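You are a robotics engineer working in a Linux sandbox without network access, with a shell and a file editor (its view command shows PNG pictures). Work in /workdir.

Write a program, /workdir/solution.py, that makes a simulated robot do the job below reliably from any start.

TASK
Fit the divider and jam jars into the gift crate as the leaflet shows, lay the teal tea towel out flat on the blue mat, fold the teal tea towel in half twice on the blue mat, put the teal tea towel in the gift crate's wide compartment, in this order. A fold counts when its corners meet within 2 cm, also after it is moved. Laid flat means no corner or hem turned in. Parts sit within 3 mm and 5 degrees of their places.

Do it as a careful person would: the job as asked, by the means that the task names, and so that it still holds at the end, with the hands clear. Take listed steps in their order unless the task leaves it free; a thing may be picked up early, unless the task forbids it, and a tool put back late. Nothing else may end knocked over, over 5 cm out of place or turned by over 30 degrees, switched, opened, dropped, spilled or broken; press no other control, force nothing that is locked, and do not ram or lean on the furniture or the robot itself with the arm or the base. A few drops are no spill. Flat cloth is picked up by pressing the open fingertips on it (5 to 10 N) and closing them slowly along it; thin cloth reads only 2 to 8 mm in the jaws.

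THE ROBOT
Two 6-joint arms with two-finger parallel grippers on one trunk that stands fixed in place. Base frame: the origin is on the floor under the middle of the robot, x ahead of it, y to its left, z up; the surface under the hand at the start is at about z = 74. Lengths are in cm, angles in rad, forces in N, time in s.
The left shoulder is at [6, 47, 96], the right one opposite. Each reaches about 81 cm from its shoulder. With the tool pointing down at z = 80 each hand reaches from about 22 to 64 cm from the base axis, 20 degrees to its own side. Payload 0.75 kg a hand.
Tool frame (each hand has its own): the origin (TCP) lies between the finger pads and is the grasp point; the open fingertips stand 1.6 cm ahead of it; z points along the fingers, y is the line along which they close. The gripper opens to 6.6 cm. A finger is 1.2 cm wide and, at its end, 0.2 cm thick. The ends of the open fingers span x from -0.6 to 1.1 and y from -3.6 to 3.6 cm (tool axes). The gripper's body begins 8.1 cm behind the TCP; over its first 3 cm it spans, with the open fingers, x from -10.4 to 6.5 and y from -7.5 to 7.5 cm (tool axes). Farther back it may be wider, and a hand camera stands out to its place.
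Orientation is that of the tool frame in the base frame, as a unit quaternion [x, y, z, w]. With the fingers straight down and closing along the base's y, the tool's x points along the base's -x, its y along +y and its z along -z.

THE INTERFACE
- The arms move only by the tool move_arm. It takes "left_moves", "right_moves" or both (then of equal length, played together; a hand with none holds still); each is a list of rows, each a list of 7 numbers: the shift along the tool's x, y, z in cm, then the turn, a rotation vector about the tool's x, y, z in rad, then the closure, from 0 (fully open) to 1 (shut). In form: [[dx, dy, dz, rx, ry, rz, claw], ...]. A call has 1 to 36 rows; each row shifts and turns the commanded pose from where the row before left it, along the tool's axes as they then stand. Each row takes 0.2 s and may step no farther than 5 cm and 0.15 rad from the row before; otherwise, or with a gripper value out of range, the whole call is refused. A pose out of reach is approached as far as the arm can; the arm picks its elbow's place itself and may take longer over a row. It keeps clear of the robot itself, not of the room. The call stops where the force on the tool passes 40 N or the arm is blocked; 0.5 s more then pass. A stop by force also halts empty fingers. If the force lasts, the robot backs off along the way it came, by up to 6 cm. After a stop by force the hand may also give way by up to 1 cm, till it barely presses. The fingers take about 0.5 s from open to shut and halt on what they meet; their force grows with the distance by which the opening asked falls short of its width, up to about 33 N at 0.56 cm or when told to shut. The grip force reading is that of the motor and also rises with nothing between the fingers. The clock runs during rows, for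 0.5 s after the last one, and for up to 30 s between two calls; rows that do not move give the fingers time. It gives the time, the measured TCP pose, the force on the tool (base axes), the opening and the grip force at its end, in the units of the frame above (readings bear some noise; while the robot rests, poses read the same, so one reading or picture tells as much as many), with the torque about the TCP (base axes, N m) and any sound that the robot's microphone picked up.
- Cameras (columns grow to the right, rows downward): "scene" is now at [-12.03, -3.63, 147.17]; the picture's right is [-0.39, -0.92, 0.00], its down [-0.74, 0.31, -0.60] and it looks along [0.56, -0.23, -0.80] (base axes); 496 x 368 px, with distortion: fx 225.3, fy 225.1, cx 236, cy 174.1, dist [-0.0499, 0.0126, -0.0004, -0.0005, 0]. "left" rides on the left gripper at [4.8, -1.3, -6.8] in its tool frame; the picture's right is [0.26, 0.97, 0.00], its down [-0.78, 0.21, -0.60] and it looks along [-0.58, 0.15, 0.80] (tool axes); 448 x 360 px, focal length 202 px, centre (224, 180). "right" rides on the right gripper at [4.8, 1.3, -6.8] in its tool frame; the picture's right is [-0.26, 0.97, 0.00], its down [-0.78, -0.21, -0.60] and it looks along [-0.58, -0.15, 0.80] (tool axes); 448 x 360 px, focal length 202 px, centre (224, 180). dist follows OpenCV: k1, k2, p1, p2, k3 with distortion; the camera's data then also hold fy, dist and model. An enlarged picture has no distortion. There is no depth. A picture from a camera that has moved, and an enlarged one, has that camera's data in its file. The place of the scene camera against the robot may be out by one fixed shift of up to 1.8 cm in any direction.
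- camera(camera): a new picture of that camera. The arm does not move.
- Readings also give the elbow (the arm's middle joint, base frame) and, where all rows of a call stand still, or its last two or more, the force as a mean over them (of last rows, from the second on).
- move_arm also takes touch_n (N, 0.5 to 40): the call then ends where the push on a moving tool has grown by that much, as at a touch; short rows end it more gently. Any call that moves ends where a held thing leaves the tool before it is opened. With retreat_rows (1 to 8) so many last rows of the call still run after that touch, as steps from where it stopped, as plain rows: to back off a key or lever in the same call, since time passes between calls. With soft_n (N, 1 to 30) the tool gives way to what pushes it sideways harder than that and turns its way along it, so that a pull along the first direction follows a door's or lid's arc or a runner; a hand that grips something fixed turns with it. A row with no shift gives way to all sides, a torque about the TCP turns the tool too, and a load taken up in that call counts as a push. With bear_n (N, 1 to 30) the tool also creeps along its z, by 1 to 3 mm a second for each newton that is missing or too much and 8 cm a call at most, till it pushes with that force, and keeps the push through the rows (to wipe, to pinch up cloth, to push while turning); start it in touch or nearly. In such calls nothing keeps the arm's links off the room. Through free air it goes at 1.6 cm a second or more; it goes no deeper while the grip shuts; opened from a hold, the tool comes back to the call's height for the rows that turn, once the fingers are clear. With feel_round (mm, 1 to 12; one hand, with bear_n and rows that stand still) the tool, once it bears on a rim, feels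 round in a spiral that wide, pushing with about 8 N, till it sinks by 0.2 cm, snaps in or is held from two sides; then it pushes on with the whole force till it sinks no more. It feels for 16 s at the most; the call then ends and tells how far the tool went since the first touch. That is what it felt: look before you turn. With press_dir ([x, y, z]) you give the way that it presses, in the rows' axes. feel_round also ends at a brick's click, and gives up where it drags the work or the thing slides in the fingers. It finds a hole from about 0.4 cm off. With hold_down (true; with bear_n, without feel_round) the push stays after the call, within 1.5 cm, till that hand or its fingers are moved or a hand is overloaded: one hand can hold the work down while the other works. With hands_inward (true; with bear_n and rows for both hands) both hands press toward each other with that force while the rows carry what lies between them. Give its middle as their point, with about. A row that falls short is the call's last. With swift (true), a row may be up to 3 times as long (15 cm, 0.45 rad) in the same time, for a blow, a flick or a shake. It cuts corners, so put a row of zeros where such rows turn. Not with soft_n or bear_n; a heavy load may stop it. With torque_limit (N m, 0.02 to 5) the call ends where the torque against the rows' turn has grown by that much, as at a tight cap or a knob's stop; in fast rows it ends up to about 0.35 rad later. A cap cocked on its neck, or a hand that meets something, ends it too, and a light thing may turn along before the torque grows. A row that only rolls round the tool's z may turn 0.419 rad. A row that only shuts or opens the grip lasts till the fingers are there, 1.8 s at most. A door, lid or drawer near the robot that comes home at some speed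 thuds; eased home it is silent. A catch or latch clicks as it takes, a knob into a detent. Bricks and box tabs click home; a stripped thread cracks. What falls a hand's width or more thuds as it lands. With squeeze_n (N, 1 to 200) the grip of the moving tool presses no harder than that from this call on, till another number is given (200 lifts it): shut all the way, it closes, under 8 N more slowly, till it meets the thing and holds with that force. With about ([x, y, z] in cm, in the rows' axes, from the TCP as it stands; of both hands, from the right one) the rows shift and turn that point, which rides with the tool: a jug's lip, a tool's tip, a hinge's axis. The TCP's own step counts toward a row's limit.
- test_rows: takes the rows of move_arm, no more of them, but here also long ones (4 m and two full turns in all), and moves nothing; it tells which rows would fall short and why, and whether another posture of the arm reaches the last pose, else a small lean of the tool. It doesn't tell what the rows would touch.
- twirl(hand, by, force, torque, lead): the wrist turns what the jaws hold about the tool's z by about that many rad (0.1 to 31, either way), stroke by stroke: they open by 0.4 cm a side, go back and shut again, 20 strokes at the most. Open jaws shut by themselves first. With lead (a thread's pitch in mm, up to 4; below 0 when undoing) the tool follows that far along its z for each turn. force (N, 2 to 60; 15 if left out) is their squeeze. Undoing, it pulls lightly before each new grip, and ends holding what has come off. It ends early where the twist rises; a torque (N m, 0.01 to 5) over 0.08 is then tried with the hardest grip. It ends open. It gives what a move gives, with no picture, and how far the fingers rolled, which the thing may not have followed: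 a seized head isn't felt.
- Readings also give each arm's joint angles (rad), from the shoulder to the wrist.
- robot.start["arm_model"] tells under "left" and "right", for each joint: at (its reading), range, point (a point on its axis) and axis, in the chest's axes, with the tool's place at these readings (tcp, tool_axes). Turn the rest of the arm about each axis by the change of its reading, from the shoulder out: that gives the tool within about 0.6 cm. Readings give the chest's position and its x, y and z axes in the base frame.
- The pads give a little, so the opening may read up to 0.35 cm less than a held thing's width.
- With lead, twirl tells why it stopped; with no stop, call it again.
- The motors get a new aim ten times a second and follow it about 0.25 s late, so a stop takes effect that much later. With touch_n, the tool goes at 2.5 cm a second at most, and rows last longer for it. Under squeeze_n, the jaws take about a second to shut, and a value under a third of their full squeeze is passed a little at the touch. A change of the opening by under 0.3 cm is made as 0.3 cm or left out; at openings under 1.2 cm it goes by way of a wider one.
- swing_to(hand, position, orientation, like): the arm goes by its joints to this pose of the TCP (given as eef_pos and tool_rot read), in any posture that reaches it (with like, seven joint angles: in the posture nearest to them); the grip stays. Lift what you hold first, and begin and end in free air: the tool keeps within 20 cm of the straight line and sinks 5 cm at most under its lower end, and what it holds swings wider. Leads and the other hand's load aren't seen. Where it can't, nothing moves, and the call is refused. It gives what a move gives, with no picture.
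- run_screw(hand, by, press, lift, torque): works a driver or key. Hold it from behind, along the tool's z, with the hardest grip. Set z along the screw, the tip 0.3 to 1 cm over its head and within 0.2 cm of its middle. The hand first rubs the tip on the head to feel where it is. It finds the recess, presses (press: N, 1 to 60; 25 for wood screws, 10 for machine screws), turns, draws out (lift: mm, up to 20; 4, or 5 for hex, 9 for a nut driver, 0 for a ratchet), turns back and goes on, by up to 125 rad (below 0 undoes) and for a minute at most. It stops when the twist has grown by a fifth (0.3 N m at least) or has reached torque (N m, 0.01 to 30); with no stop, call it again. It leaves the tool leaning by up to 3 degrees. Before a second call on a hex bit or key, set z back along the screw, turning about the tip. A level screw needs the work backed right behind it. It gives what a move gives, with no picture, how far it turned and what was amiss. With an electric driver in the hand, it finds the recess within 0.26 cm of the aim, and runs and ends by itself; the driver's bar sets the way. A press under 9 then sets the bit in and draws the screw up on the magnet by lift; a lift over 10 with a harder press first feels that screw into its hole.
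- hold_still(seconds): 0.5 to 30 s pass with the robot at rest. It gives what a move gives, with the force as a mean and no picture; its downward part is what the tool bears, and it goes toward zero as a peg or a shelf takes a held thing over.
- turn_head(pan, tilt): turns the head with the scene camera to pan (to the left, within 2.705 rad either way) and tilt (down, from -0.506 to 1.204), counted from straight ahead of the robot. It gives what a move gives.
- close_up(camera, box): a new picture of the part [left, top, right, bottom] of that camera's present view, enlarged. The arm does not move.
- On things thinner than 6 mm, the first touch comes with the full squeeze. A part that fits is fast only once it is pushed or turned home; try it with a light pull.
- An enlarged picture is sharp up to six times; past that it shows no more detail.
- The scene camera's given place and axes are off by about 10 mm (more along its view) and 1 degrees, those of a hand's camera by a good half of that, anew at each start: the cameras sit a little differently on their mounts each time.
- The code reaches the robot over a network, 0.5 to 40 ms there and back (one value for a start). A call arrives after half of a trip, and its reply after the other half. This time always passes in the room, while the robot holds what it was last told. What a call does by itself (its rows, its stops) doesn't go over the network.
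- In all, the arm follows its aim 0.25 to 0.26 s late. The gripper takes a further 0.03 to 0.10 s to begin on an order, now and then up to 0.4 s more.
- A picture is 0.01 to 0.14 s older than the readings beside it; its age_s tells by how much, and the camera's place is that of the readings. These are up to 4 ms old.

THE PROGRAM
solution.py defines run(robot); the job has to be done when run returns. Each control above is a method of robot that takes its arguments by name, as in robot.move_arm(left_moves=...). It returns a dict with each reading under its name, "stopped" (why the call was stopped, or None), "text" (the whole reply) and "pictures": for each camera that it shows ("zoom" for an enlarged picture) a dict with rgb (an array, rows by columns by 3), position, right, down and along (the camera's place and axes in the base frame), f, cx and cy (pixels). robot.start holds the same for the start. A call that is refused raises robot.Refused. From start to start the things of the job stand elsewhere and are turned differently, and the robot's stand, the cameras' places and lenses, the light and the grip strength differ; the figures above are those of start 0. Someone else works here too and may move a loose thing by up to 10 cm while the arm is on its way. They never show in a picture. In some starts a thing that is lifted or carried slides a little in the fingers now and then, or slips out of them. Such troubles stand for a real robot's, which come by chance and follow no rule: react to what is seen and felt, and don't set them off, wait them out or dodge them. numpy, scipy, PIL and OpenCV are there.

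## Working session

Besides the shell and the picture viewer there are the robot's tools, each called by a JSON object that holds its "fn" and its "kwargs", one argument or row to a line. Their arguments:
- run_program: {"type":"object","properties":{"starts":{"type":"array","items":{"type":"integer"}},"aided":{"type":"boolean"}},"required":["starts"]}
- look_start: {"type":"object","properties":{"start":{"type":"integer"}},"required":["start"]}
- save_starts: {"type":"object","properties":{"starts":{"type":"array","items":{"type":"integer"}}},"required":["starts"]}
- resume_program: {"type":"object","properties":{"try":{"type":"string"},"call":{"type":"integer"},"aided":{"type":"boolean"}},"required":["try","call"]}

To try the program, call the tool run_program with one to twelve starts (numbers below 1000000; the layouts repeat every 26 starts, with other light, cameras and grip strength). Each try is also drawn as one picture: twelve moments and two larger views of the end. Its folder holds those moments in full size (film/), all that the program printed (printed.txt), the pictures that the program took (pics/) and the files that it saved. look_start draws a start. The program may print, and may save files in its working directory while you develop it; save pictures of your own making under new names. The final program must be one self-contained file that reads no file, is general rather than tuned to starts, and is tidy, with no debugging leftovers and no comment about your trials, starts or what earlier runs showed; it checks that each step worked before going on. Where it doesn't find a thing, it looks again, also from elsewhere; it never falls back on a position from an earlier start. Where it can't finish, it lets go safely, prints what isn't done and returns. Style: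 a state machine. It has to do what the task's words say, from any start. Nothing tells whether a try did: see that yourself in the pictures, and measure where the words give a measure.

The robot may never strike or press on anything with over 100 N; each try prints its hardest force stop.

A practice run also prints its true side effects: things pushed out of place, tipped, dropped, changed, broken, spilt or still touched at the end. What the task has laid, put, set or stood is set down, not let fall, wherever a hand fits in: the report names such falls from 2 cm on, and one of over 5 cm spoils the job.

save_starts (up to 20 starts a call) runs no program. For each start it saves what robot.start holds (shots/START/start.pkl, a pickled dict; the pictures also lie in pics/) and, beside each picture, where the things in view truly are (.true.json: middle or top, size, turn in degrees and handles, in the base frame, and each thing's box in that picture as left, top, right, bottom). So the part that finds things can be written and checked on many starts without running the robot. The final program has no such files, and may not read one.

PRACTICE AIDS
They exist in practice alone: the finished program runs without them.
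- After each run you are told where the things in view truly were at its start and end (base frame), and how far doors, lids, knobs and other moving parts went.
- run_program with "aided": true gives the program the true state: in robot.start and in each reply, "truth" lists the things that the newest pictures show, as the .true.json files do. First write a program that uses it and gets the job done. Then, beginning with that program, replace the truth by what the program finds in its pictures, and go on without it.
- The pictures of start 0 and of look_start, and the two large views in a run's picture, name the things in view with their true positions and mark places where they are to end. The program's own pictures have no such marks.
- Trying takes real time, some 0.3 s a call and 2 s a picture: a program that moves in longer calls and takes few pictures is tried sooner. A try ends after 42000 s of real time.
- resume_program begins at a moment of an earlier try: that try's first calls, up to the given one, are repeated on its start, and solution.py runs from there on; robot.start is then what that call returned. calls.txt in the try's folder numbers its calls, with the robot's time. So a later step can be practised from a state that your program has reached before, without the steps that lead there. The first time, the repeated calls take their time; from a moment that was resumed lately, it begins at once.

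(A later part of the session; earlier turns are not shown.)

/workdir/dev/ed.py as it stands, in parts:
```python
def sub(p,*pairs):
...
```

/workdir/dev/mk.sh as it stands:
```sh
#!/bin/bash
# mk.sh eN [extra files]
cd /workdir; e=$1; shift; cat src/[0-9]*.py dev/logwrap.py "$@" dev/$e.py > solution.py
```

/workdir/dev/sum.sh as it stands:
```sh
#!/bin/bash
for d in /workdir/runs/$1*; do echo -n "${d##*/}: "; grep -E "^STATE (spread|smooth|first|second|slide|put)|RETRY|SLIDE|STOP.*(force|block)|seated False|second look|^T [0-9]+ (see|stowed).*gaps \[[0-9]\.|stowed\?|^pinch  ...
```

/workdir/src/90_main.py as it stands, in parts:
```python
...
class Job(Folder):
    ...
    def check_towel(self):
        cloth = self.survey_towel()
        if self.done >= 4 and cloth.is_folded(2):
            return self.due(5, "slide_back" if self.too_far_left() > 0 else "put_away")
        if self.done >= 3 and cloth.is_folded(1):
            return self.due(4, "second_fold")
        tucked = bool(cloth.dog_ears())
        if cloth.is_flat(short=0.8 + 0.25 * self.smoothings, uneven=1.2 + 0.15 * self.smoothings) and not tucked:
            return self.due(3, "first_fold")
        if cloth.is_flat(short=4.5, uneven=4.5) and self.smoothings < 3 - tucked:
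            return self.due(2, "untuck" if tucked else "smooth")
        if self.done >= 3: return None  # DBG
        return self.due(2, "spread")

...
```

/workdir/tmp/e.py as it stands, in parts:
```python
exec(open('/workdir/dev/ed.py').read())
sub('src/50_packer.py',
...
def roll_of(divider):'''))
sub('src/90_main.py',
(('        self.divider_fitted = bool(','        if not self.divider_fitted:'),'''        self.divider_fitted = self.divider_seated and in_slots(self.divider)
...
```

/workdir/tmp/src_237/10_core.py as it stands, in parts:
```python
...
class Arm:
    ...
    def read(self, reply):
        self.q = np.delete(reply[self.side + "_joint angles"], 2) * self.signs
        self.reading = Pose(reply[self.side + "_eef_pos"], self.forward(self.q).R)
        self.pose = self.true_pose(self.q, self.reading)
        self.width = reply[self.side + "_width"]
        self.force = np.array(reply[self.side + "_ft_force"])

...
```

```bash
cd /workdir && python3 - <<'E'
exec(open('/workdir/dev/ed.py').read())
sub('src/90_main.py',("        if self.done >= 3: return None  # DBG\n",""))
E
bash dev/mk.sh res dev/tw.py; grep STATE runs/238_start5[01]/dbg.txt | grep -E "towel|fold|put|slide" | cut -d: -f2 | tr '\n' ';'; cat src/60_towel_vision.py
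```

```text
STATE check_towel 189;STATE check_towel 200;STATE check_towel 232;STATE first_fold 235;STATE check_towel 252;STATE second_fold 255;STATE check_towel 282;STATE slide_back 285;STATE check_towel 292;STATE put_away 295;STATE check_towel 325;STATE put_away 328;STATE check_towel 203;STATE check_towel 214;STATE check_towel 246;STATE check_towel 259;STATE first_fold 262;STATE check_towel 279;STATE second_fold 282;STATE check_towel 309;STATE slide_back 312;STATE check_towel 319;STATE put_away 322;

# ---------------------------------------------------------------- the towel as seen from above

TOWEL = np.array([45.0, 33.0])
CLOTH_Z = TABLE_Z + 0.1
CHECK, STRIPE = 5.85, 2.0
FIRST_STRIPE = {True: 5.6, False: 4.05}
QUADRANTS = np.array([[1, 1], [-1, 1], [-1, -1], [1, -1]])


def is_teal(rgb):
    r, g, b = np.moveaxis(rgb, -1, 0)
    return (g - r > 0.3 * g) & (np.abs(g - b) < 0.45 * (g - r)) & (g > 40)


def teal_at(view, points):
    pixels = view.project(points)
    return is_teal(view.sample(cv2.GaussianBlur(view.rgb, (0, 0), 0.7), pixels)) & view.sees(pixels)


def rumpled_share(teal, pitch):
    """The share of the cloth on this raster in which the checks do not keep to straight rows and columns."""
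    shares = []
    for angle in range(-12, 13):
        checks = ndimage.rotate(opened(teal, 1), angle, order=0)
        cloth = closed(checks, 1.6 / pitch)
        regular = np.outer(*(checks.sum(axis=k) > 0.4 * cloth.sum(axis=k) for k in (1, 0)))
        shares.append(opened((regular != checks) & cloth, 1).sum() / max(cloth.sum(), 1))
    return min(shares)


class Corner:
    """A point of the outline that looks like a corner of the towel. `sides` lead away from it, backward and forward
    along the outline; `hems` tells for each whether it is white, as two of the towel's four edges are."""

    def __init__(self, index, p, sides, score, hems):
        self.index, self.p, self.sides, self.score, self.hems = index, p, sides, score, hems
        self.inward = unit(sides.sum(axis=0))


class Cloth:
    """The towel's mask and outline (anticlockwise, a point every STEP cm) on a raster of the table top."""
    PITCH, STEP = 0.15, 0.25

    def __init__(self, points, top, mask):
        self.points, self.mask, self.teal = points, mask, is_teal(top)
        self.top = top  # DBG
        self.tealness = (top[..., 1] - top[..., 0]) / (top[..., 1] + 1)
        self.outline = self.trace()

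    def trace(self):
        contour = max(cv2.findContours(self.mask.astype(np.uint8), cv2.RETR_EXTERNAL, cv2.CHAIN_APPROX_NONE)[0], key=len)
        line = ndimage.gaussian_filter1d(self.points[contour[:, 0, 1], contour[:, 0, 0]], 1.0, axis=0, mode="wrap")
        if cv2.contourArea(line.astype(np.float32), oriented=True) < 0:
            line = line[::-1]
        run = np.cumsum(np.linalg.norm(line - np.roll(line, 1, axis=0), axis=1))
        return np.array([np.interp(np.arange(0, run[-1], self.STEP), run, v, period=run[-1]) for v in line.T]).T

    def sample(self, image, xy):
        cells = np.moveaxis((np.asarray(xy) - self.points[0, 0]) / self.PITCH, -1, 0)
        return ndimage.map_coordinates(image.astype(np.float32), cells, order=1)

    def surroundings(self):
        """The middle and half size of a box around the cloth."""
        low, high = self.outline.min(axis=0), self.outline.max(axis=0)
        return (low + high) / 2, (high - low) / 2 + 6

    def reach_along(self, starts, way):
        """How far the cloth's edge lies beyond these points."""
        steps = np.arange(-6, 10, 0.1)
        inside = self.sample(self.mask, starts[:, None] + steps[:, None] * way) > 0.5
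        return float(np.median(np.where(inside, steps, steps[0]).max(axis=1)))

    def near_side(self, y):
        """The x at which the checks end toward the robot, within half a check of this y."""
        checks = self.points[self.teal & self.mask]
        return np.percentile(checks[np.abs(checks[:, 1] - y) < CHECK / 2, 0], 3) - 0.55

    def corners(self):
        """The outline's sharp points, those whose checks run as at a corner of the towel first."""
        back, ahead = (unit(np.roll(self.outline, k * int(2.5 / self.STEP), axis=0) - self.outline) for k in (1, -1))
        bend = wrap(np.arctan2(*ahead.T[::-1]) - np.arctan2(*-back.T[::-1]))
        peaks = np.flatnonzero((bend > 0.7) & (bend == ndimage.maximum_filter1d(bend, int(4 / self.STEP), mode="wrap")))
        return sorted((self.corner_at(k) for k in peaks), key=lambda corner: -corner.score)

    def corner_near(self, xy):
        corner = min(self.corners(), key=lambda corner: dist(corner.p, xy), default=None)
        if corner is None or dist(corner.p, xy) > 5:
            raise Retry("a corner of the towel is not where it was")
        return corner

    def corner_at(self, index):
        p, n = self.outline[index], len(self.outline)
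        sides = np.array([unit(self.outline[(index + k * int(3.5 / self.STEP)) % n]
                               - self.outline[(index + k * int(0.75 / self.STEP)) % n]) for k in (-1, 1)])
        grid = plan_points((3.4, 3.4), (3.2, 3.2), 0.2)
        best = (-1.0, None)
        for turns in itertools.product((-0.2, 0, 0.2), repeat=2):
            axes = np.array([along(heading(side) + a) for side, a in zip(sides, turns)])
            patch = self.sample(np.clip(self.tealness, 0.15, 0.5), p + grid @ axes).ravel()
            for hems, *scales in itertools.product(itertools.product((True, False), repeat=2), *[(0.85, 1.0)] * 2):
                stripes = [np.abs(wrap((grid[..., k] / scales[k] - FIRST_STRIPE[hems[k]]) * 2 * np.pi / CHECK))
                           < np.pi * STRIPE / CHECK for k in (0, 1)]
                white = (stripes[0] | stripes[1]).ravel()
                score = -unit(patch - patch.mean()) @ unit(white - white.mean())
                best = max(best, (score - 0.15 * np.abs(turns).sum() - 0.3 * (2 - sum(scales)), hems))
        return Corner(index, p, sides, *best)

    def rectangle(self, size=None):
        """The level pose (x along the longer side) and size of the rectangle that fits the outline best."""
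        middle, sides, angle = cv2.minAreaRect(self.outline.astype(np.float32))
        yaw = np.radians(angle) + np.pi / 2 * (sides[1] > sides[0])

        def misfit(x):
            local = level_pose(x[:2], x[2]).inv()(at(self.outline, TABLE_Z))[:, :2]
            return np.max(np.abs(local) - (x[3:] if size is None else size) / 2, axis=1)

        x = least_squares(misfit, np.r_[middle, yaw, max(sides), min(sides)], loss="cauchy", f_scale=0.3).x
        return level_pose(x[:2], x[2]), x[3:]

    def quad(self, way):
        """The outermost points [near, far] at the start and at the end of the cloth, which runs along `way`."""
        return np.array([[self.outline[np.argmax(self.outline @ (end * way + side * across(way)))]
                          for side in (-1, 1)] for end in (-1, 1)])

    def flaw(self, pose, size):
        """How far at the most the outline and this rectangle stray from each other."""
        local = pose.inv()(at(self.outline, TABLE_Z))[:, :2]
        corners = np.linalg.norm(local[:, None] - QUADRANTS * size / 2, axis=-1).min(axis=0)
        return max(np.abs(np.max(np.abs(local) - size / 2, axis=1)).max(), corners.max() - 0.3)

    def edges(self):
        """The lengths of its two ends and of its two sides, and how far it is from being a rectangle."""
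        pose, size = self.rectangle()
        quad = self.quad(along(pose.yaw))
        return [dist(*end) for end in quad], [dist(*side) for side in quad.swapaxes(0, 1)], self.flaw(pose, size)

    def dog_ears(self):
        """The corners that are turned in, and so cut off: each crease's middle, the way inward from it and its length."""
        ears = []
        for inward in unit(QUADRANTS @ self.rectangle()[0].R[:2, :2].T):
            depth = self.outline @ inward
            tip, crease = (self.outline[depth < depth.min() + d] for d in (0.6, 1.0))
            if np.ptp(tip @ across(inward)) > 3:
                ears.append((crease.mean(axis=0), inward, np.ptp(crease @ across(inward)) - 0.8))
        return ears

    def is_flat(self, short, uneven):
        """Whether it lies open with no edge much shorter than the towel's."""
        ends, sides, flaw = self.edges()
        return min(ends) > TOWEL[1] - short and min(sides) > TOWEL[0] - short - 1 and flaw < uneven

    def is_folded(self, times):
        """Corners that miss each other make the folded towel longer or wider by half of their gap."""
        ends, sides, flaw = self.edges()
        return abs(max(ends) - TOWEL[1] / 2) < 1.2 and abs(max(sides) - TOWEL[0] / times) < 1.4 and flaw < 1.6


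def find_cloth(view, mat, centre, half):
    """The towel within centre ± half: its teal checks, with the white between and around them."""
    pitch = Cloth.PITCH
    points = plan_points(centre, half, pitch)
    pixels = view.project(at(points, CLOTH_Z))
    seen, top = view.sees(pixels), view.sample(cv2.GaussianBlur(view.rgb, (0, 0), 0.7), pixels)
    teal = opened(is_teal(top) & seen, 2)
    if not teal.any():
        return None
    beyond = np.max(np.abs(view.onto(pixels) - mat) - MAT_HALF, axis=-1)
    on_mat, on_table = (beyond < -0.3) & seen, (beyond > 0.3) & seen
    near = ndimage.distance_transform_edt(~teal) * pitch < np.where(on_mat, 2.8, 1.7)
    near &= ~has_colour(top, *WOOD[:2], 0.35)
    bare = (on_table & ~near & is_pale(top)).astype(np.float32)
    table, weight = (cv2.blur(image, (80, 80)) for image in (top[..., 1] * bare, bare))
    mask = closed(teal | near & (top[..., 1] * weight > 1.14 * table), 1.5 / pitch)
    if np.any(on_mat & ~near):
        blueness = (top[..., 2] - top[..., 1]) / (top[..., 2] + top[..., 1] + 1)
        limit = (np.median(blueness[on_mat & ~near]) + np.median(blueness[mask])) / 2
        mask = np.where(on_mat, near & (blueness < limit), mask & (blueness < limit))
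    mask = closed(mask, 2) | closed(mask, 2.5 / pitch) & on_table
    labels, count = ndimage.label(opened(ndimage.binary_fill_holes(mask), 2))
    mask = labels == np.argmax(np.bincount(labels[teal], minlength=count + 2)[1:]) + 1
    return Cloth(points, top, mask) if mask.sum() * pitch ** 2 > 10 else None
```

```bash
cd /workdir && printf "238_start50 252 g.done=2\n238_start51 309 g.done=2\n" > tmp/run
```

```text
(no output)
```

{"fn": "resume_program", "kwargs": {
  "try": "238_start50",
  "call": 252,
  "aided": true
}}

```text
start 50: the program ran to its end; ended at 669 s after 182 calls; force stops 0; side effects: none; picture: runs/247_start50/film.png
truly, at the start (base frame, cm): crate divider middle [42.5, -45.4, 77.0], turned 170.0 degrees; strawberry jam jar middle [30.1, -47.9, 78.0], turned 170.0 degrees; quince jam jar middle [35.7, -53.2, 78.0], turned 170.0 degrees; gooseberry jam jar middle [31.6, -39.0, 78.0], turned 170.0 degrees; rhubarb jam jar middle [38.7, -35.9, 78.0], turned 170.0 degrees; blackberry jam jar middle [37.2, -44.5, 78.0], turned 170.0 degrees; teal tea towel middle [44.4, 20.1, 75.5], its own corners [[58.6, 8.6, 74.1], [65.0, 24.5, 74.1], [26.1, 13.7, 74.1], [36.8, 6.8, 74.1]], 37% lying open; blue mat top [45.0, -7.0, 74.0], turned -90.0 degrees; gift crate middle [40.0, -45.0, 76.1], turned 170.0 degrees
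truly, at the end (base frame, cm): crate divider middle [47.8, -46.6, 77.0], turned 170.0 degrees; strawberry jam jar middle [53.1, -36.8, 78.0], turned 174.0 degrees; quince jam jar middle [52.0, -42.1, 78.0], turned 170.0 degrees; gooseberry jam jar middle [51.3, -47.3, 78.0], turned 170.0 degrees; rhubarb jam jar middle [50.4, -52.6, 78.0], turned 170.0 degrees; blackberry jam jar middle [49.3, -57.7, 78.0], turned 170.0 degrees; teal tea towel middle [36.6, -45.2, 75.1], its own corners [[27.2, -54.8, 75.1], [26.9, -54.8, 74.9], [26.7, -54.3, 74.9], [26.9, -53.9, 74.7]], 26% lying open; blue mat top [45.0, -7.0, 74.0], turned -90.0 degrees; gift crate's wide compartment top [36.7, -44.7, 74.6], turned 170.0 degrees; gift crate middle [40.2, -45.3, 76.1], turned 170.0 degrees
put_away: the towel is not in the fingers
Done.
```

{"fn": "resume_program", "kwargs": {
  "try": "238_start51",
  "call": 309,
  "aided": true
}}

```text
start 51: the program ran to its end; ended at 770 s after 185 calls; force stops 1, the hardest at 40 N; side effects: none; picture: runs/248_start51/film.png
truly, at the start (base frame, cm): crate divider middle [42.4, -44.3, 77.0], turned -66.0 degrees; strawberry jam jar middle [51.3, -53.2, 78.0], turned -66.0 degrees; quince jam jar middle [52.6, -45.5, 78.0], turned -66.0 degrees; gooseberry jam jar middle [43.1, -56.9, 78.0], turned -66.0 degrees; rhubarb jam jar middle [36.5, -52.8, 78.0], turned -66.0 degrees; blackberry jam jar middle [44.6, -49.2, 78.0], turned -66.0 degrees; teal tea towel middle [43.6, 19.4, 75.5], its own corners [[57.0, 7.0, 74.1], [64.3, 22.5, 74.1], [24.9, 14.0, 74.1], [35.2, 6.5, 74.1]], 37% lying open; blue mat top [45.0, -7.0, 74.0], turned -90.0 degrees; gift crate's wide compartment top [44.9, -49.8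, 74.6], turned -66.0 degrees; gift crate middle [43.4, -46.6, 76.1], turned -66.0 degrees
truly, at the end (base frame, cm): crate divider middle [40.0, -39.7, 77.0], turned -65.0 degrees; strawberry jam jar middle [28.8, -40.9, 78.0], turned -66.0 degrees; quince jam jar middle [33.6, -38.6, 78.0], turned -65.0 degrees; gooseberry jam jar middle [38.5, -36.5, 78.0], turned -65.0 degrees; rhubarb jam jar middle [43.3, -34.2, 78.0], turned -65.0 degrees; blackberry jam jar middle [48.1, -32.0, 78.0], turned -65.0 degrees; teal tea towel middle [38.1, -2.2, 74.9], its own corners [[26.4, -26.1, 74.2], [53.5, -15.0, 76.6], [28.9, 15.1, 74.1], [25.8, 17.5, 74.1]], 60% lying open; blue mat top [45.0, -7.0, 74.0], turned -90.0 degrees; gift crate's wide compartment top [44.6, -49.8, 74.6], turned -65.0 degrees; gift crate middle [43.1, -46.6, 76.1], turned -65.0 degrees
spread: the towel is not in the fingers
spread: a corner of the towel is not where it was
spread: a hand was held up on its way
Not done: lay the towel out flat, fold the towel, fold the towel again, put the towel in the crate
```

```bash
cd /workdir && bash dev/sum.sh 247; bash dev/sum.sh 248; cat dev/tv.py
```

```text
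247_start50: [0.2,0.4];spread 3;smooth 35;first_fold 48;[0.4,0.7];second_fold 69;w0.31;[0.4,0.7,0.7,0.7,0.7,0.9];slide_back 99;[0.4,0.7,0.7,0.7,0.7,0.9];put_away 109;w0.31;RETRY put_away the towel is not in the fingers;[0.4,0.4,0.8,0.6,0.7,0.8];put_away 136;w0.41;stowed? 186 0.0 0.044;END [0.4,0.5,1.0,0.5,0.7,0.9]; jarF=0
248_start51: [2.1,0.3,2.1,0.9,1.9,0.8];spread 3;RETRY spread the towel is not in the fingers;[8.2,5.0,14.9,14.9];spread 23;[8.1,4.4,14.9];spread 33;[8.1,4.5];spread 43;RETRY spread a corner of the towel is not where it was;[8.3,4.3];spread 63;STOP stopped in row 4 (right hand): the force on the tool passed its l;RETRY spread a hand was held up on its way;[9.1,3.7];spread 78;spread 88;spread 120;[3.7];spread 152;[3.9]; jarF=0
"""tv.py RUNPREFIX [cols] [scale]: plan views kept by see()"""
exec(open('/workdir/dev/rp.py').read())
ims=[]
for run in sorted(glob.glob('/workdir/runs/'+sys.argv[1]+'_*'*('start' not in sys.argv[1])),key=lambda r:int(r.split('start')[1].split('_')[0])):
    for tag,k in kept(run):
        if 'rect' not in tag: continue
        top,p0,out,oc=k; px=lambda p:((np.array(p)[...,:2]-p0)/.15)[...,::-1]
        im=dots(top,px(out),(255,0,0),0)
        if oc is not None:
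            for c,col in zip(oc,((255,0,0),(255,255,0),(0,255,0),(255,0,255))): im=dots(im,px(c),col,2)
        im=np.ascontiguousarray(im[::-1,::-1]); cv2.putText(im,run.split('start')[1],(3,14),0,.5,(0,0,0),2); ims.append(im)
if len(sys.argv)>4: ims=eval('ims[%s]'%sys.argv[4])
sheet(ims,int(sys.argv[2]) if len(sys.argv)>2 else 4,float(sys.argv[3]) if len(sys.argv)>3 else .8)
```

```bash
cd /workdir && python3 dev/tv.py 248 4 0.7; grep -E "STATE|STOP|RETRY|^pinch|test gap" runs/248_start51/dbg.txt | cut -c1-110 | tr '\n' ';'
```

```text
STATE check_towel 0;STATE spread 3;  test gap 1.2;  test gap 5.2;pinch left 0.36 [ 0.18 -0.75  0.44] lean 0.01;pinch right 0.32 [ 0.84 -0.4   0.32] lean 0.32;STOP stopped in row 12 (left hand): the held thing left the tool; the commanded pose is now the measured one [;RETRY spread the towel is not in the fingers;STATE check_towel 20;STATE spread 23;pinch left 1.5 [ 0.73 -0.49 -0.12] lean 0.46;STATE check_towel 30;STATE spread 33;pinch left 1.5 [ 1.06 -0.67  0.16] lean 0.52;STATE check_towel 40;STATE spread 43;  test gap 10.2;pinch left 1.0 [-0.22 -1.1  -0.03] lean 0.40;pinch right 0.0 [ 0.41 -0.23 -0.14] lean 0.01;RETRY spread a corner of the towel is not where it was;STATE check_towel 60;STATE spread 63;  test gap 17.7;pinch left 0.22 [ 0.35 -0.94  0.16] lean 0.36;STOP stopped in row 4 (right hand): the force on the tool passed its limit at 40 N (the readings are from afte;RETRY spread a hand was held up on its way;STATE check_towel 74;STATE spread 78;pinch left 1.52 [ 0.85 -0.66  0.27] lean 0.34;STATE check_towel 85;STATE spread 88;  test gap 7.5;pinch left 1.1 [-0.25 -0.43  0.26] lean 0.01;pinch right 0.72 [-0.27  0.77  0.2 ] lean 0.01;STATE check_towel 117;STATE spread 120;  test gap 15.5;pinch right 0.52 [0.63 0.57 0.02] lean 0.01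;pinch left 0.38 [ 0.75 -0.09  0.26] lean 0.01;STATE check_towel 149;STATE spread 152;  test gap 17.4;pinch left 0.28 [-0.34 -0.59  0.08] lean 0.01;pinch right 0.34 [-0.05  0.68  0.08] lean 0.01;STATE check_towel 181;
```

View /workdir/tmp/m.png

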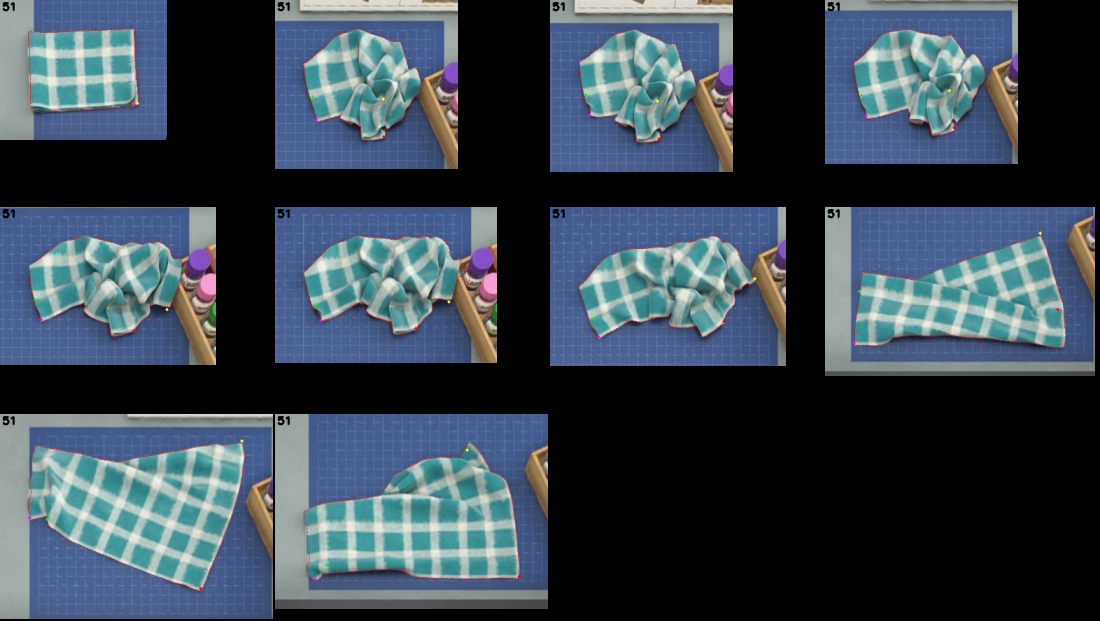

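```bash
cd /workdir && cp -r src tmp/src_248 && bash dev/mk.sh full dev/tw.py
```

```text
(no output)
```

{"fn": "run_program", "kwargs": {
  "starts": [52,53,54,55,56,57,58,59,60,61,62,63],
  "aided": true
}}

```text
start 52: the program ran to its end; ended at 516 s after 340 calls; force stops 0; side effects: none; picture: runs/249_start52/film.png
truly, at the start (base frame, cm): crate divider middle [51.5, -46.5, 77.0], turned 170.0 degrees; strawberry jam jar middle [39.1, -49.0, 78.0], turned 170.0 degrees; quince jam jar middle [44.8, -54.3, 78.0], turned 170.0 degrees; gooseberry jam jar middle [40.6, -40.1, 78.0], turned 170.0 degrees; rhubarb jam jar middle [47.7, -37.0, 78.0], turned 170.0 degrees; blackberry jam jar middle [46.2, -45.6, 78.0], turned 170.0 degrees; teal tea towel middle [45.3, 19.8, 75.5], its own corners [[56.1, 5.2, 74.1], [66.2, 19.0, 74.1], [25.9, 18.1, 74.1], [34.6, 8.8, 74.1]], 37% lying open; blue mat top [45.0, -7.0, 74.0], turned -90.0 degrees; gift crate's wide compartment top [45.5, -45.5, 74.6], turned 170.0 degrees; gift crate middle [49.0, -46.1, 76.1], turned 170.0 degrees
truly, at the end (base frame, cm): crate divider middle [56.9, -47.7, 77.0], turned 170.0 degrees; strawberry jam jar middle [62.3, -37.8, 78.0], turned 170.0 degrees; quince jam jar middle [61.2, -43.3, 78.0], turned 170.0 degrees; gooseberry jam jar middle [60.3, -48.3, 78.0], turned 170.0 degrees; rhubarb jam jar middle [59.4, -53.6, 78.0], turned 170.0 degrees; blackberry jam jar middle [58.5, -58.9, 78.0], turned 170.0 degrees; teal tea towel middle [45.7, -46.2, 75.1], its own corners [[36.5, -55.8, 75.2], [36.3, -55.9, 75.0], [36.4, -55.3, 74.9], [36.3, -55.2, 74.7]], 26% lying open; blue mat top [45.0, -7.0, 74.0], turned -90.0 degrees;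 gift crate's wide compartment top [45.8, -45.8, 74.6], turned 170.0 degrees; gift crate middle [49.3, -46.4, 76.1], turned 170.0 degrees
Done.

start 53: the program ran to its end; ended at 515 s after 347 calls; force stops 0; side effects: none; picture: runs/249_start53/film.png
truly, at the start (base frame, cm): crate divider middle [37.8, -46.5, 77.0], turned -14.0 degrees; strawberry jam jar middle [50.3, -44.9, 78.0], turned -14.0 degrees; quince jam jar middle [45.0, -39.2, 78.0], turned -14.0 degrees; gooseberry jam jar middle [48.2, -53.7, 78.0], turned -14.0 degrees; rhubarb jam jar middle [40.8, -56.3, 78.0], turned -14.0 degrees; blackberry jam jar middle [42.9, -47.8, 78.0], turned -14.0 degrees; teal tea towel middle [44.0, 20.8, 75.5], its own corners [[54.7, 6.0, 74.1], [65.0, 19.7, 74.1], [24.6, 19.6, 74.1], [32.3, 9.9, 74.1]], 37% lying open; blue mat top [45.0, -7.0, 74.0], turned -90.0 degrees; gift crate's wide compartment top [43.7, -47.9, 74.6], turned -14.0 degrees; gift crate middle [40.2, -47.1, 76.1], turned -14.0 degrees
truly, at the end (base frame, cm): crate divider middle [32.8, -45.4, 77.0], turned -14.0 degrees; strawberry jam jar middle [26.7, -54.9, 78.0], turned -10.0 degrees; quince jam jar middle [28.0, -49.8, 78.0], turned -13.0 degrees; gooseberry jam jar middle [29.3, -44.5, 78.0], turned -13.0 degrees; rhubarb jam jar middle [30.6, -39.4, 78.0], turned -10.0 degrees; blackberry jam jar middle [31.7, -34.4, 78.0], turned -8.0 degrees; teal tea towel middle [43.5, -48.4, 75.1], its own corners [[34.1, -57.7, 75.2], [33.6, -57.8, 75.0], [33.8, -56.9, 74.8], [33.5, -56.6, 74.7]], 25% lying open; blue mat top [45.0, -7.0, 74.0], turned -90.0 degrees; gift crate's wide compartment top [43.5, -48.0, 74.6], turned -14.0 degrees;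 gift crate middle [40.1, -47.1, 76.1], turned -14.0 degrees
Done.

start 54: the program ran to its end; ended at 542 s after 357 calls; force stops 0; side effects: none; picture: runs/249_start54/film.png
truly, at the start (base frame, cm): crate divider middle [50.6, -40.5, 77.0], turned -5.0 degrees; strawberry jam jar middle [62.7, -37.0, 78.0], turned -5.0 degrees; quince jam jar middle [56.6, -32.2, 78.0], turned -5.0 degrees; gooseberry jam jar middle [62.0, -45.9, 78.0], turned -5.0 degrees; rhubarb jam jar middle [55.2, -49.7, 78.0], turned -5.0 degrees; blackberry jam jar middle [55.9, -40.9, 78.0], turned -5.0 degrees; teal tea towel middle [47.5, 28.4, 75.5], its own corners [[52.0, 10.7, 74.1], [66.6, 19.8, 74.1], [28.9, 34.3, 74.1], [33.5, 22.2, 74.1]], 37% lying open; blue mat top [45.0, 3.0, 74.0], turned -90.0 degrees; gift crate's wide compartment top [56.7, -41.0, 74.6], turned -5.0 degrees; gift crate middle [53.1, -40.7, 76.1], turned -5.0 degrees
truly, at the end (base frame, cm): crate divider middle [45.4, -40.1, 77.0], turned -5.0 degrees; strawberry jam jar middle [41.0, -50.3, 78.0], turned -5.0 degrees; quince jam jar middle [41.4, -45.1, 78.0], turned -4.0 degrees; gooseberry jam jar middle [41.8, -39.8, 78.0], turned -5.0 degrees; rhubarb jam jar middle [42.3, -34.3, 78.0], turned -5.0 degrees; blackberry jam jar middle [42.6, -29.2, 78.0], turned -5.0 degrees; teal tea towel middle [55.9, -41.0, 75.5], its own corners [[48.7, -50.9, 75.2], [48.4, -50.8, 75.0], [49.1, -52.2, 75.0], [48.9, -52.0, 74.7]], 23% lying open; blue mat top [45.0, 3.0, 74.0], turned -90.0 degrees; gift crate's wide compartment top [56.5, -40.9, 74.6], turned -5.0 degrees; gift crate middle [52.9, -40.6, 76.1], turned -5.0 degrees
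Done.

start 55: the program ran to its end; ended at 510 s after 339 calls; force stops 0; side effects: none; picture: runs/249_start55/film.png
truly, at the start (base frame, cm): crate divider middle [41.2, -50.1, 77.0], turned 91.0 degrees; strawberry jam jar middle [36.6, -38.4, 78.0], turned 91.0 degrees; quince jam jar middle [32.4, -44.9, 78.0], turned 91.0 degrees; gooseberry jam jar middle [45.6, -38.2, 78.0], turned 91.0 degrees; rhubarb jam jar middle [50.0, -44.7, 78.0], turned 91.0 degrees; blackberry jam jar middle [41.2, -44.8, 78.0], turned 91.0 degrees; teal tea towel middle [44.6, 17.2, 75.5], its own corners [[54.7, 1.9, 74.1], [65.5, 15.2, 74.1], [25.1, 16.7, 74.1], [33.4, 6.8, 74.1]], 37% lying open; blue mat top [45.0, -7.0, 74.0], turned -90.0 degrees; gift crate's wide compartment top [41.1, -44.0, 74.6], turned 91.0 degrees; gift crate middle [41.2, -47.6, 76.1], turned 91.0 degrees; jam gift leaflet middle [75.8, -32.7, 87.3], turned -92.0 degrees
truly, at the end (base frame, cm): crate divider middle [41.3, -55.4, 77.0], turned 91.0 degrees; strawberry jam jar middle [52.2, -58.7, 78.0], turned 91.0 degrees; quince jam jar middle [46.8, -58.9, 78.0], turned 91.0 degrees; gooseberry jam jar middle [41.6, -59.0, 78.0], turned 91.0 degrees; rhubarb jam jar middle [36.2, -59.2, 78.0], turned 91.0 degrees; blackberry jam jar middle [30.9, -59.2, 78.0], turned 91.0 degrees; teal tea towel middle [44.6, 17.2, 75.5], its own corners [[54.7, 1.9, 74.1], [65.5, 15.2, 74.1], [25.1, 16.7, 74.1], [33.4, 6.8, 74.1]], 37% lying open; blue mat top [45.0, -7.0, 74.0], turned -90.0 degrees; gift crate's wide compartment top [41.2, -44.3, 74.6], turned 91.0 degrees; gift crate middle [41.3, -47.9, 76.1], turned 91.0 degrees
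place_jars: the pink jar is not where it was
place_jars: the pink jar is not where it was
place_jars: the pink jar is not where it was
place_jars: the pink jar is not where it was
place_jars: the pink jar is not where it was
place_jars: the pink jar is not where it was
Not done: fit the jars, lay the towel out flat, fold the towel, fold the towel again, put the towel in the crate

start 56: the program ran to its end; ended at 540 s after 363 calls; force stops 0; side effects: none; picture: runs/249_start56/film.png
truly, at the start (base frame, cm): crate divider middle [43.0, -48.0, 77.0], turned -90.0 degrees; strawberry jam jar middle [47.5, -59.8, 78.0], turned -90.0 degrees; quince jam jar middle [51.8, -53.3, 78.0], turned -90.0 degrees; gooseberry jam jar middle [38.5, -59.8, 78.0], turned -90.0 degrees; rhubarb jam jar middle [34.2, -53.3, 78.0], turned -90.0 degrees; blackberry jam jar middle [43.0, -53.3, 78.0], turned -90.0 degrees; teal tea towel middle [46.3, 22.7, 75.5], its own corners [[56.2, 7.4, 74.1], [67.2, 20.7, 74.1], [26.8, 22.4, 74.1], [35.0, 12.3, 74.1]], 37% lying open; blue mat top [45.0, -7.0, 74.0], turned -90.0 degrees; gift crate's wide compartment top [43.0, -54.1, 74.6], turned -90.0 degrees; gift crate middle [43.0, -50.5, 76.1], turned -90.0 degrees
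truly, at the end (base frame, cm): crate divider middle [42.8, -42.8, 77.0], turned -90.0 degrees; strawberry jam jar middle [32.3, -39.1, 78.0], turned -90.0 degrees; quince jam jar middle [37.6, -39.2, 78.0], turned -90.0 degrees; gooseberry jam jar middle [43.0, -39.1, 78.0], turned -90.0 degrees; rhubarb jam jar middle [48.1, -39.2, 78.0], turned -90.0 degrees; blackberry jam jar middle [53.4, -39.1, 78.0], turned -90.0 degrees; teal tea towel middle [42.9, -53.7, 75.0], its own corners [[31.8, -46.6, 75.2], [31.5, -46.3, 75.1], [32.3, -46.1, 74.9], [32.3, -45.9, 74.7]], 26% lying open; blue mat top [45.0, -7.0, 74.0], turned -90.0 degrees; gift crate's wide compartment top [43.0, -53.9, 74.6], turned -90.0 degrees; gift crate middle [42.9, -50.3, 76.1], turned -90.0 degrees
Done.

start 57: the program ran to its end; ended at 517 s after 340 calls; force stops 0; side effects: none; picture: runs/249_start57/film.png
truly, at the start (base frame, cm): crate divider middle [48.3, -49.6, 77.0], turned -99.0 degrees; strawberry jam jar middle [50.9, -62.0, 78.0], turned -99.0 degrees; quince jam jar middle [56.1, -56.3, 78.0], turned -99.0 degrees; gooseberry jam jar middle [42.0, -60.6, 78.0], turned -99.0 degrees; rhubarb jam jar middle [38.8, -53.5, 78.0], turned -99.0 degrees; blackberry jam jar middle [47.5, -54.9, 78.0], turned -99.0 degrees; teal tea towel middle [44.6, 22.6, 75.5], its own corners [[52.3, 6.1, 74.1], [65.0, 17.6, 74.1], [25.3, 25.0, 74.1], [32.0, 13.9, 74.1]], 37% lying open; blue mat top [45.0, -7.0, 74.0], turned -90.0 degrees; gift crate's wide compartment top [47.3, -55.6, 74.6], turned -99.0 degrees; gift crate middle [47.9, -52.1, 76.1], turned -99.0 degrees
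truly, at the end (base frame, cm): crate divider middle [49.0, -44.4, 77.0], turned -99.0 degrees; strawberry jam jar middle [39.2, -39.3, 78.0], turned -98.0 degrees; quince jam jar middle [44.5, -40.0, 78.0], turned -99.0 degrees; gooseberry jam jar middle [49.7, -40.9, 78.0], turned -99.0 degrees; rhubarb jam jar middle [54.9, -41.6, 78.0], turned -99.0 degrees; blackberry jam jar middle [60.2, -42.5, 78.0], turned -95.0 degrees; teal tea towel middle [46.8, -55.4, 75.1], its own corners [[37.1, -46.5, 75.2], [37.2, -46.1, 75.1], [37.7, -45.9, 74.8], [37.9, -45.7, 74.7]], 26% lying open; blue mat top [45.0, -7.0, 74.0], turned -90.0 degrees; gift crate's wide compartment top [47.4, -55.3, 74.6], turned -99.0 degrees; gift crate middle [47.9, -51.8, 76.1], turned -99.0 degrees
Done.

start 58: the program ran to its end; ended at 764 s after 511 calls; force stops 1, the hardest at 48 N; side effects: none; picture: runs/249_start58/film.png
truly, at the start (base frame, cm): crate divider middle [43.1, -50.1, 77.0], turned 58.0 degrees; strawberry jam jar middle [45.6, -37.7, 78.0], turned 58.0 degrees; quince jam jar middle [38.5, -40.9, 78.0], turned 58.0 degrees; gooseberry jam jar middle [53.2, -42.6, 78.0], turned 58.0 degrees; rhubarb jam jar middle [53.3, -50.4, 78.0], turned 58.0 degrees; blackberry jam jar middle [45.9, -45.6, 78.0], turned 58.0 degrees; teal tea towel middle [46.9, 21.2, 75.5], its own corners [[56.6, 5.7, 74.1], [67.7, 18.8, 74.1], [27.4, 21.1, 74.1], [35.4, 11.0, 74.1]], 37% lying open; blue mat top [45.0, -7.0, 74.0], turned -90.0 degrees; gift crate's wide compartment top [46.3, -45.0, 74.6], turned 58.0 degrees; gift crate middle [44.4, -48.0, 76.1], turned 58.0 degrees
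truly, at the end (base frame, cm): crate divider middle [40.6, -55.1, 77.0], turned 55.0 degrees; strawberry jam jar middle [47.0, -64.0, 78.0], turned 55.0 degrees; quince jam jar middle [42.7, -61.1, 78.0], turned 56.0 degrees; gooseberry jam jar middle [38.5, -58.0, 78.0], turned 55.0 degrees; rhubarb jam jar middle [34.1, -54.8, 78.0], turned 55.0 degrees; blackberry jam jar middle [29.7, -51.9, 78.0], turned 55.0 degrees; teal tea towel middle [47.8, -46.9, 75.1], its own corners [[52.8, -59.0, 75.1], [52.8, -59.3, 74.9], [51.9, -59.2, 74.9], [51.9, -59.1, 74.7]], 25% lying open; blue mat top [45.0, -7.0, 74.0], turned -90.0 degrees; gift crate's wide compartment top [46.9, -46.0, 74.6], turned 55.0 degrees; gift crate middle [44.9, -48.9, 76.1], turned 55.0 degrees
place_jars: a part slipped out of the fingers
spread: the towel is out of reach
spread: a hand was held up on its way
Done.

start 59: the program ran to its end; ended at 548 s after 371 calls; force stops 0; side effects: none; picture: runs/249_start59/film.png
truly, at the start (base frame, cm): crate divider middle [53.8, -39.8, 77.0], turned -86.0 degrees; strawberry jam jar middle [59.1, -51.3, 78.0], turned -86.0 degrees; quince jam jar middle [63.0, -44.5, 78.0], turned -86.0 degrees; gooseberry jam jar middle [50.2, -51.9, 78.0], turned -86.0 degrees; rhubarb jam jar middle [45.4, -45.7, 78.0], turned -86.0 degrees; blackberry jam jar middle [54.2, -45.1, 78.0], turned -86.0 degrees; teal tea towel middle [40.3, 27.7, 75.4], its own corners [[51.6, 13.1, 74.1], [61.3, 27.3, 74.1], [20.9, 25.6, 74.1], [29.0, 16.1, 74.1]], 37% lying open; blue mat top [45.0, 3.0, 74.0], turned -90.0 degrees; gift crate's wide compartment top [54.2, -45.9, 74.6], turned -86.0 degrees; gift crate middle [54.0, -42.3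, 76.1], turned -86.0 degrees
truly, at the end (base frame, cm): crate divider middle [53.2, -34.6, 77.0], turned -86.0 degrees; strawberry jam jar middle [42.4, -31.9, 78.0], turned -86.0 degrees; quince jam jar middle [47.8, -31.5, 78.0], turned -86.0 degrees; gooseberry jam jar middle [52.9, -31.2, 78.0], turned -85.0 degrees; rhubarb jam jar middle [58.3, -30.7, 78.0], turned -86.0 degrees; blackberry jam jar middle [63.7, -30.2, 78.0], turned -85.0 degrees; teal tea towel middle [53.8, -45.6, 75.0], its own corners [[42.6, -38.9, 75.2], [42.1, -38.6, 75.0], [42.0, -39.2, 74.9], [42.1, -39.2, 74.7]], 26% lying open; blue mat top [45.0, 3.0, 74.0], turned -90.0 degrees; gift crate's wide compartment top [54.1, -45.7, 74.6], turned -86.0 degrees; gift crate middle [53.9, -42.2, 76.1], turned -86.0 degrees
Done.

start 60: the program ran to its end; ended at 552 s after 368 calls; force stops 0; side effects: none; picture: runs/249_start60/film.png
truly, at the start (base frame, cm): crate divider middle [49.7, -43.9, 77.0], turned -175.0 degrees; strawberry jam jar middle [38.3, -49.3, 78.0], turned -175.0 degrees; quince jam jar middle [45.1, -53.1, 78.0], turned -175.0 degrees; gooseberry jam jar middle [37.6, -40.4, 78.0], turned -175.0 degrees; rhubarb jam jar middle [43.7, -35.6, 78.0], turned -175.0 degrees; blackberry jam jar middle [44.4, -44.3, 78.0], turned -175.0 degrees; teal tea towel middle [45.0, 18.0, 75.5], its own corners [[56.9, 4.2, 74.1], [66.0, 18.7, 74.1], [25.8, 15.1, 74.1], [35.2, 6.3, 74.1]], 37% lying open; blue mat top [45.0, -7.0, 74.0], turned -90.0 degrees; gift crate middle [47.2, -44.1, 76.1], turned -175.0 degrees
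truly, at the end (base frame, cm): crate divider middle [55.2, -43.5, 77.0], turned -175.0 degrees; strawberry jam jar middle [57.8, -32.6, 78.0], turned -176.0 degrees; quince jam jar middle [58.3, -38.0, 78.0], turned -175.0 degrees; gooseberry jam jar middle [58.6, -43.2, 78.0], turned -172.0 degrees; rhubarb jam jar middle [59.1, -48.5, 78.0], turned -176.0 degrees; blackberry jam jar middle [59.6, -53.8, 78.0], turned -176.0 degrees; teal tea towel middle [44.3, -44.6, 75.1], its own corners [[38.5, -56.9, 75.2], [38.3, -57.1, 75.0], [38.2, -55.6, 74.9], [37.8, -55.7, 74.7]], 26% lying open; blue mat top [45.0, -7.0, 74.0], turned -90.0 degrees; gift crate's wide compartment top [44.0, -44.4, 74.6], turned -175.0 degrees; gift crate middle [47.5, -44.1, 76.1], turned -175.0 degrees
Done.

start 61: the program ran to its end; ended at 537 s after 361 calls; force stops 0; side effects: none; picture: runs/249_start61/film.png
truly, at the start (base frame, cm): crate divider middle [49.2, -46.9, 77.0], turned 24.0 degrees; strawberry jam jar middle [58.2, -38.0, 78.0], turned 24.0 degrees; quince jam jar middle [50.5, -36.7, 78.0], turned 24.0 degrees; gooseberry jam jar middle [61.8, -46.2, 78.0], turned 24.0 degrees; rhubarb jam jar middle [57.6, -52.8, 78.0], turned 24.0 degrees; blackberry jam jar middle [54.1, -44.8, 78.0], turned 24.0 degrees; teal tea towel middle [41.4, 19.9, 75.4], its own corners [[53.7, 6.3, 74.1], [62.3, 21.1, 74.1], [22.2, 16.3, 74.1], [31.5, 7.5, 74.1]], 37% lying open; blue mat top [45.0, -7.0, 74.0], turned -90.0 degrees; gift crate's wide compartment top [54.8, -44.5, 74.6], turned 24.0 degrees; gift crate middle [51.5, -45.9, 76.1], turned 24.0 degrees
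truly, at the end (base frame, cm): crate divider middle [44.1, -49.1, 77.0], turned 24.0 degrees; strawberry jam jar middle [45.1, -60.1, 78.0], turned 24.0 degrees; quince jam jar middle [42.9, -55.5, 78.0], turned 23.0 degrees; gooseberry jam jar middle [40.8, -50.4, 78.0], turned 24.0 degrees; rhubarb jam jar middle [38.5, -45.6, 78.0], turned 24.0 degrees; blackberry jam jar middle [36.6, -40.8, 78.0], turned 24.0 degrees; teal tea towel middle [54.9, -45.2, 75.0], its own corners [[52.4, -58.3, 75.5], [52.2, -58.4, 75.4], [52.4, -58.0, 74.8], [52.2, -57.7, 74.7]], 26% lying open; blue mat top [45.0, -7.0, 74.0], turned -90.0 degrees; gift crate's wide compartment top [54.2, -44.5, 74.6], turned 24.0 degrees; gift crate middle [51.0, -46.0, 76.1], turned 24.0 degrees
Done.

start 62: the program ran to its end; ended at 1007 s after 602 calls; force stops 0; side effects: jc towel on the floor; picture: runs/249_start62/film.png
truly, at the start (base frame, cm): crate divider middle [47.2, -48.4, 77.0], turned 140.0 degrees; strawberry jam jar middle [35.3, -44.3, 78.0], turned 140.0 degrees; quince jam jar middle [37.5, -51.7, 78.0], turned 140.0 degrees; gooseberry jam jar middle [41.1, -37.4, 78.0], turned 140.0 degrees; rhubarb jam jar middle [48.8, -38.3, 78.0], turned 140.0 degrees; blackberry jam jar middle [43.2, -45.0, 78.0], turned 140.0 degrees; teal tea towel middle [44.0, 22.9, 75.5], its own corners [[47.5, 5.0, 74.1], [62.6, 13.2, 74.1], [25.8, 29.9, 74.1], [29.7, 17.5, 74.1]], 37% lying open; blue mat top [45.0, -7.0, 74.0], turned -90.0 degrees; gift crate's wide compartment top [42.6, -44.5, 74.6], turned 140.0 degrees; gift crate middle [45.3, -46.8, 76.1], turned 140.0 degrees
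truly, at the end (base frame, cm): crate divider middle [51.7, -52.0, 77.0], turned 140.0 degrees; strawberry jam jar middle [61.0, -46.2, 78.0], turned 140.0 degrees; quince jam jar middle [57.7, -50.4, 78.0], turned 140.0 degrees; gooseberry jam jar middle [54.3, -54.2, 78.0], turned 140.0 degrees; rhubarb jam jar middle [51.0, -58.2, 78.0], turned 140.0 degrees; blackberry jam jar middle [47.5, -62.4, 78.0], turned 140.0 degrees; blue mat top [45.0, -7.0, 74.0], turned -90.0 degrees; gift crate's wide compartment top [43.0, -44.8, 74.6], turned 140.0 degrees; gift crate middle [45.8, -47.1, 76.1], turned 140.0 degrees
check_crate: the crate is not in view
second_fold: the towel is not in the fingers
check_towel: the towel is not in view
check_towel: the towel is not in view
check_towel: the towel is not in view
check_towel: the towel is not in view
check_towel: the towel is not in view
check_towel: the towel is not in view
check_towel: the towel is not in view
check_towel: the towel is not in view
check_towel: the towel is not in view
check_towel: the towel is not in view
check_towel: the towel is not in view
check_towel: the towel is not in view
check_towel: the towel is not in view
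check_towel: the towel is not in view
check_towel: the towel is not in view
check_towel: the towel is not in view
check_towel: the towel is not in view
check_towel: the towel is not in view
check_towel: the towel is not in view
check_towel: the towel is not in view
check_towel: the towel is not in view
check_towel: the towel is not in view
check_towel: the towel is not in view
check_towel: the towel is not in view
check_towel: the towel is not in view
check_towel: the towel is not in view
check_towel: the towel is not in view
check_towel: the towel is not in view
check_towel: the towel is not in view
check_towel: the towel is not in view
check_towel: the towel is not in view
check_towel: the towel is not in view
check_towel: the towel is not in view
check_towel: the towel is not in view
check_towel: the towel is not in view
check_towel: the towel is not in view
check_towel: the towel is not in view
check_towel: the towel is not in view
check_towel: the towel is not in view
check_towel: the towel is not in view
check_towel: the towel is not in view
Not done: fold the towel again, put the towel in the crate

start 63: the program ran to its end; ended at 510 s after 346 calls; force stops 0; side effects: none; picture: runs/249_start63/film.png
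truly, at the start (base frame, cm): crate divider middle [51.4, -51.7, 77.0], turned 135.0 degrees; strawberry jam jar middle [39.8, -46.5, 78.0], turned 135.0 degrees; quince jam jar middle [41.4, -54.1, 78.0], turned 135.0 degrees; gooseberry jam jar middle [46.2, -40.1, 78.0], turned 135.0 degrees; rhubarb jam jar middle [53.8, -41.7, 78.0], turned 135.0 degrees; blackberry jam jar middle [47.6, -47.9, 78.0], turned 135.0 degrees; teal tea towel middle [46.0, 20.6, 75.5], its own corners [[58.5, 7.4, 74.1], [66.9, 22.3, 74.1], [26.9, 16.9, 74.1], [36.7, 8.5, 74.1]], 37% lying open; blue mat top [45.0, -7.0, 74.0], turned -90.0 degrees; gift crate's wide compartment top [47.1, -47.4, 74.6], turned 135.0 degrees; gift crate middle [49.6, -49.9, 76.1], turned 135.0 degrees
truly, at the end (base frame, cm): crate divider middle [55.4, -55.5, 77.0], turned 135.0 degrees; strawberry jam jar middle [65.4, -50.5, 78.0], turned 135.0 degrees; quince jam jar middle [61.5, -54.2, 78.0], turned 135.0 degrees; gooseberry jam jar middle [57.8, -58.0, 78.0], turned 140.0 degrees; rhubarb jam jar middle [54.2, -61.7, 78.0], turned 135.0 degrees; blackberry jam jar middle [50.4, -65.5, 78.0], turned 135.0 degrees; teal tea towel middle [47.2, -47.9, 75.0], its own corners [[34.2, -50.2, 75.2], [33.9, -49.9, 75.0], [34.1, -49.6, 74.9], [34.0, -49.6, 74.7]], 26% lying open; blue mat top [45.0, -7.0, 74.0], turned -90.0 degrees; gift crate's wide compartment top [47.4, -47.6, 74.6], turned 135.0 degrees; gift crate middle [49.9, -50.1, 76.1], turned 135.0 degrees
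Done.
```

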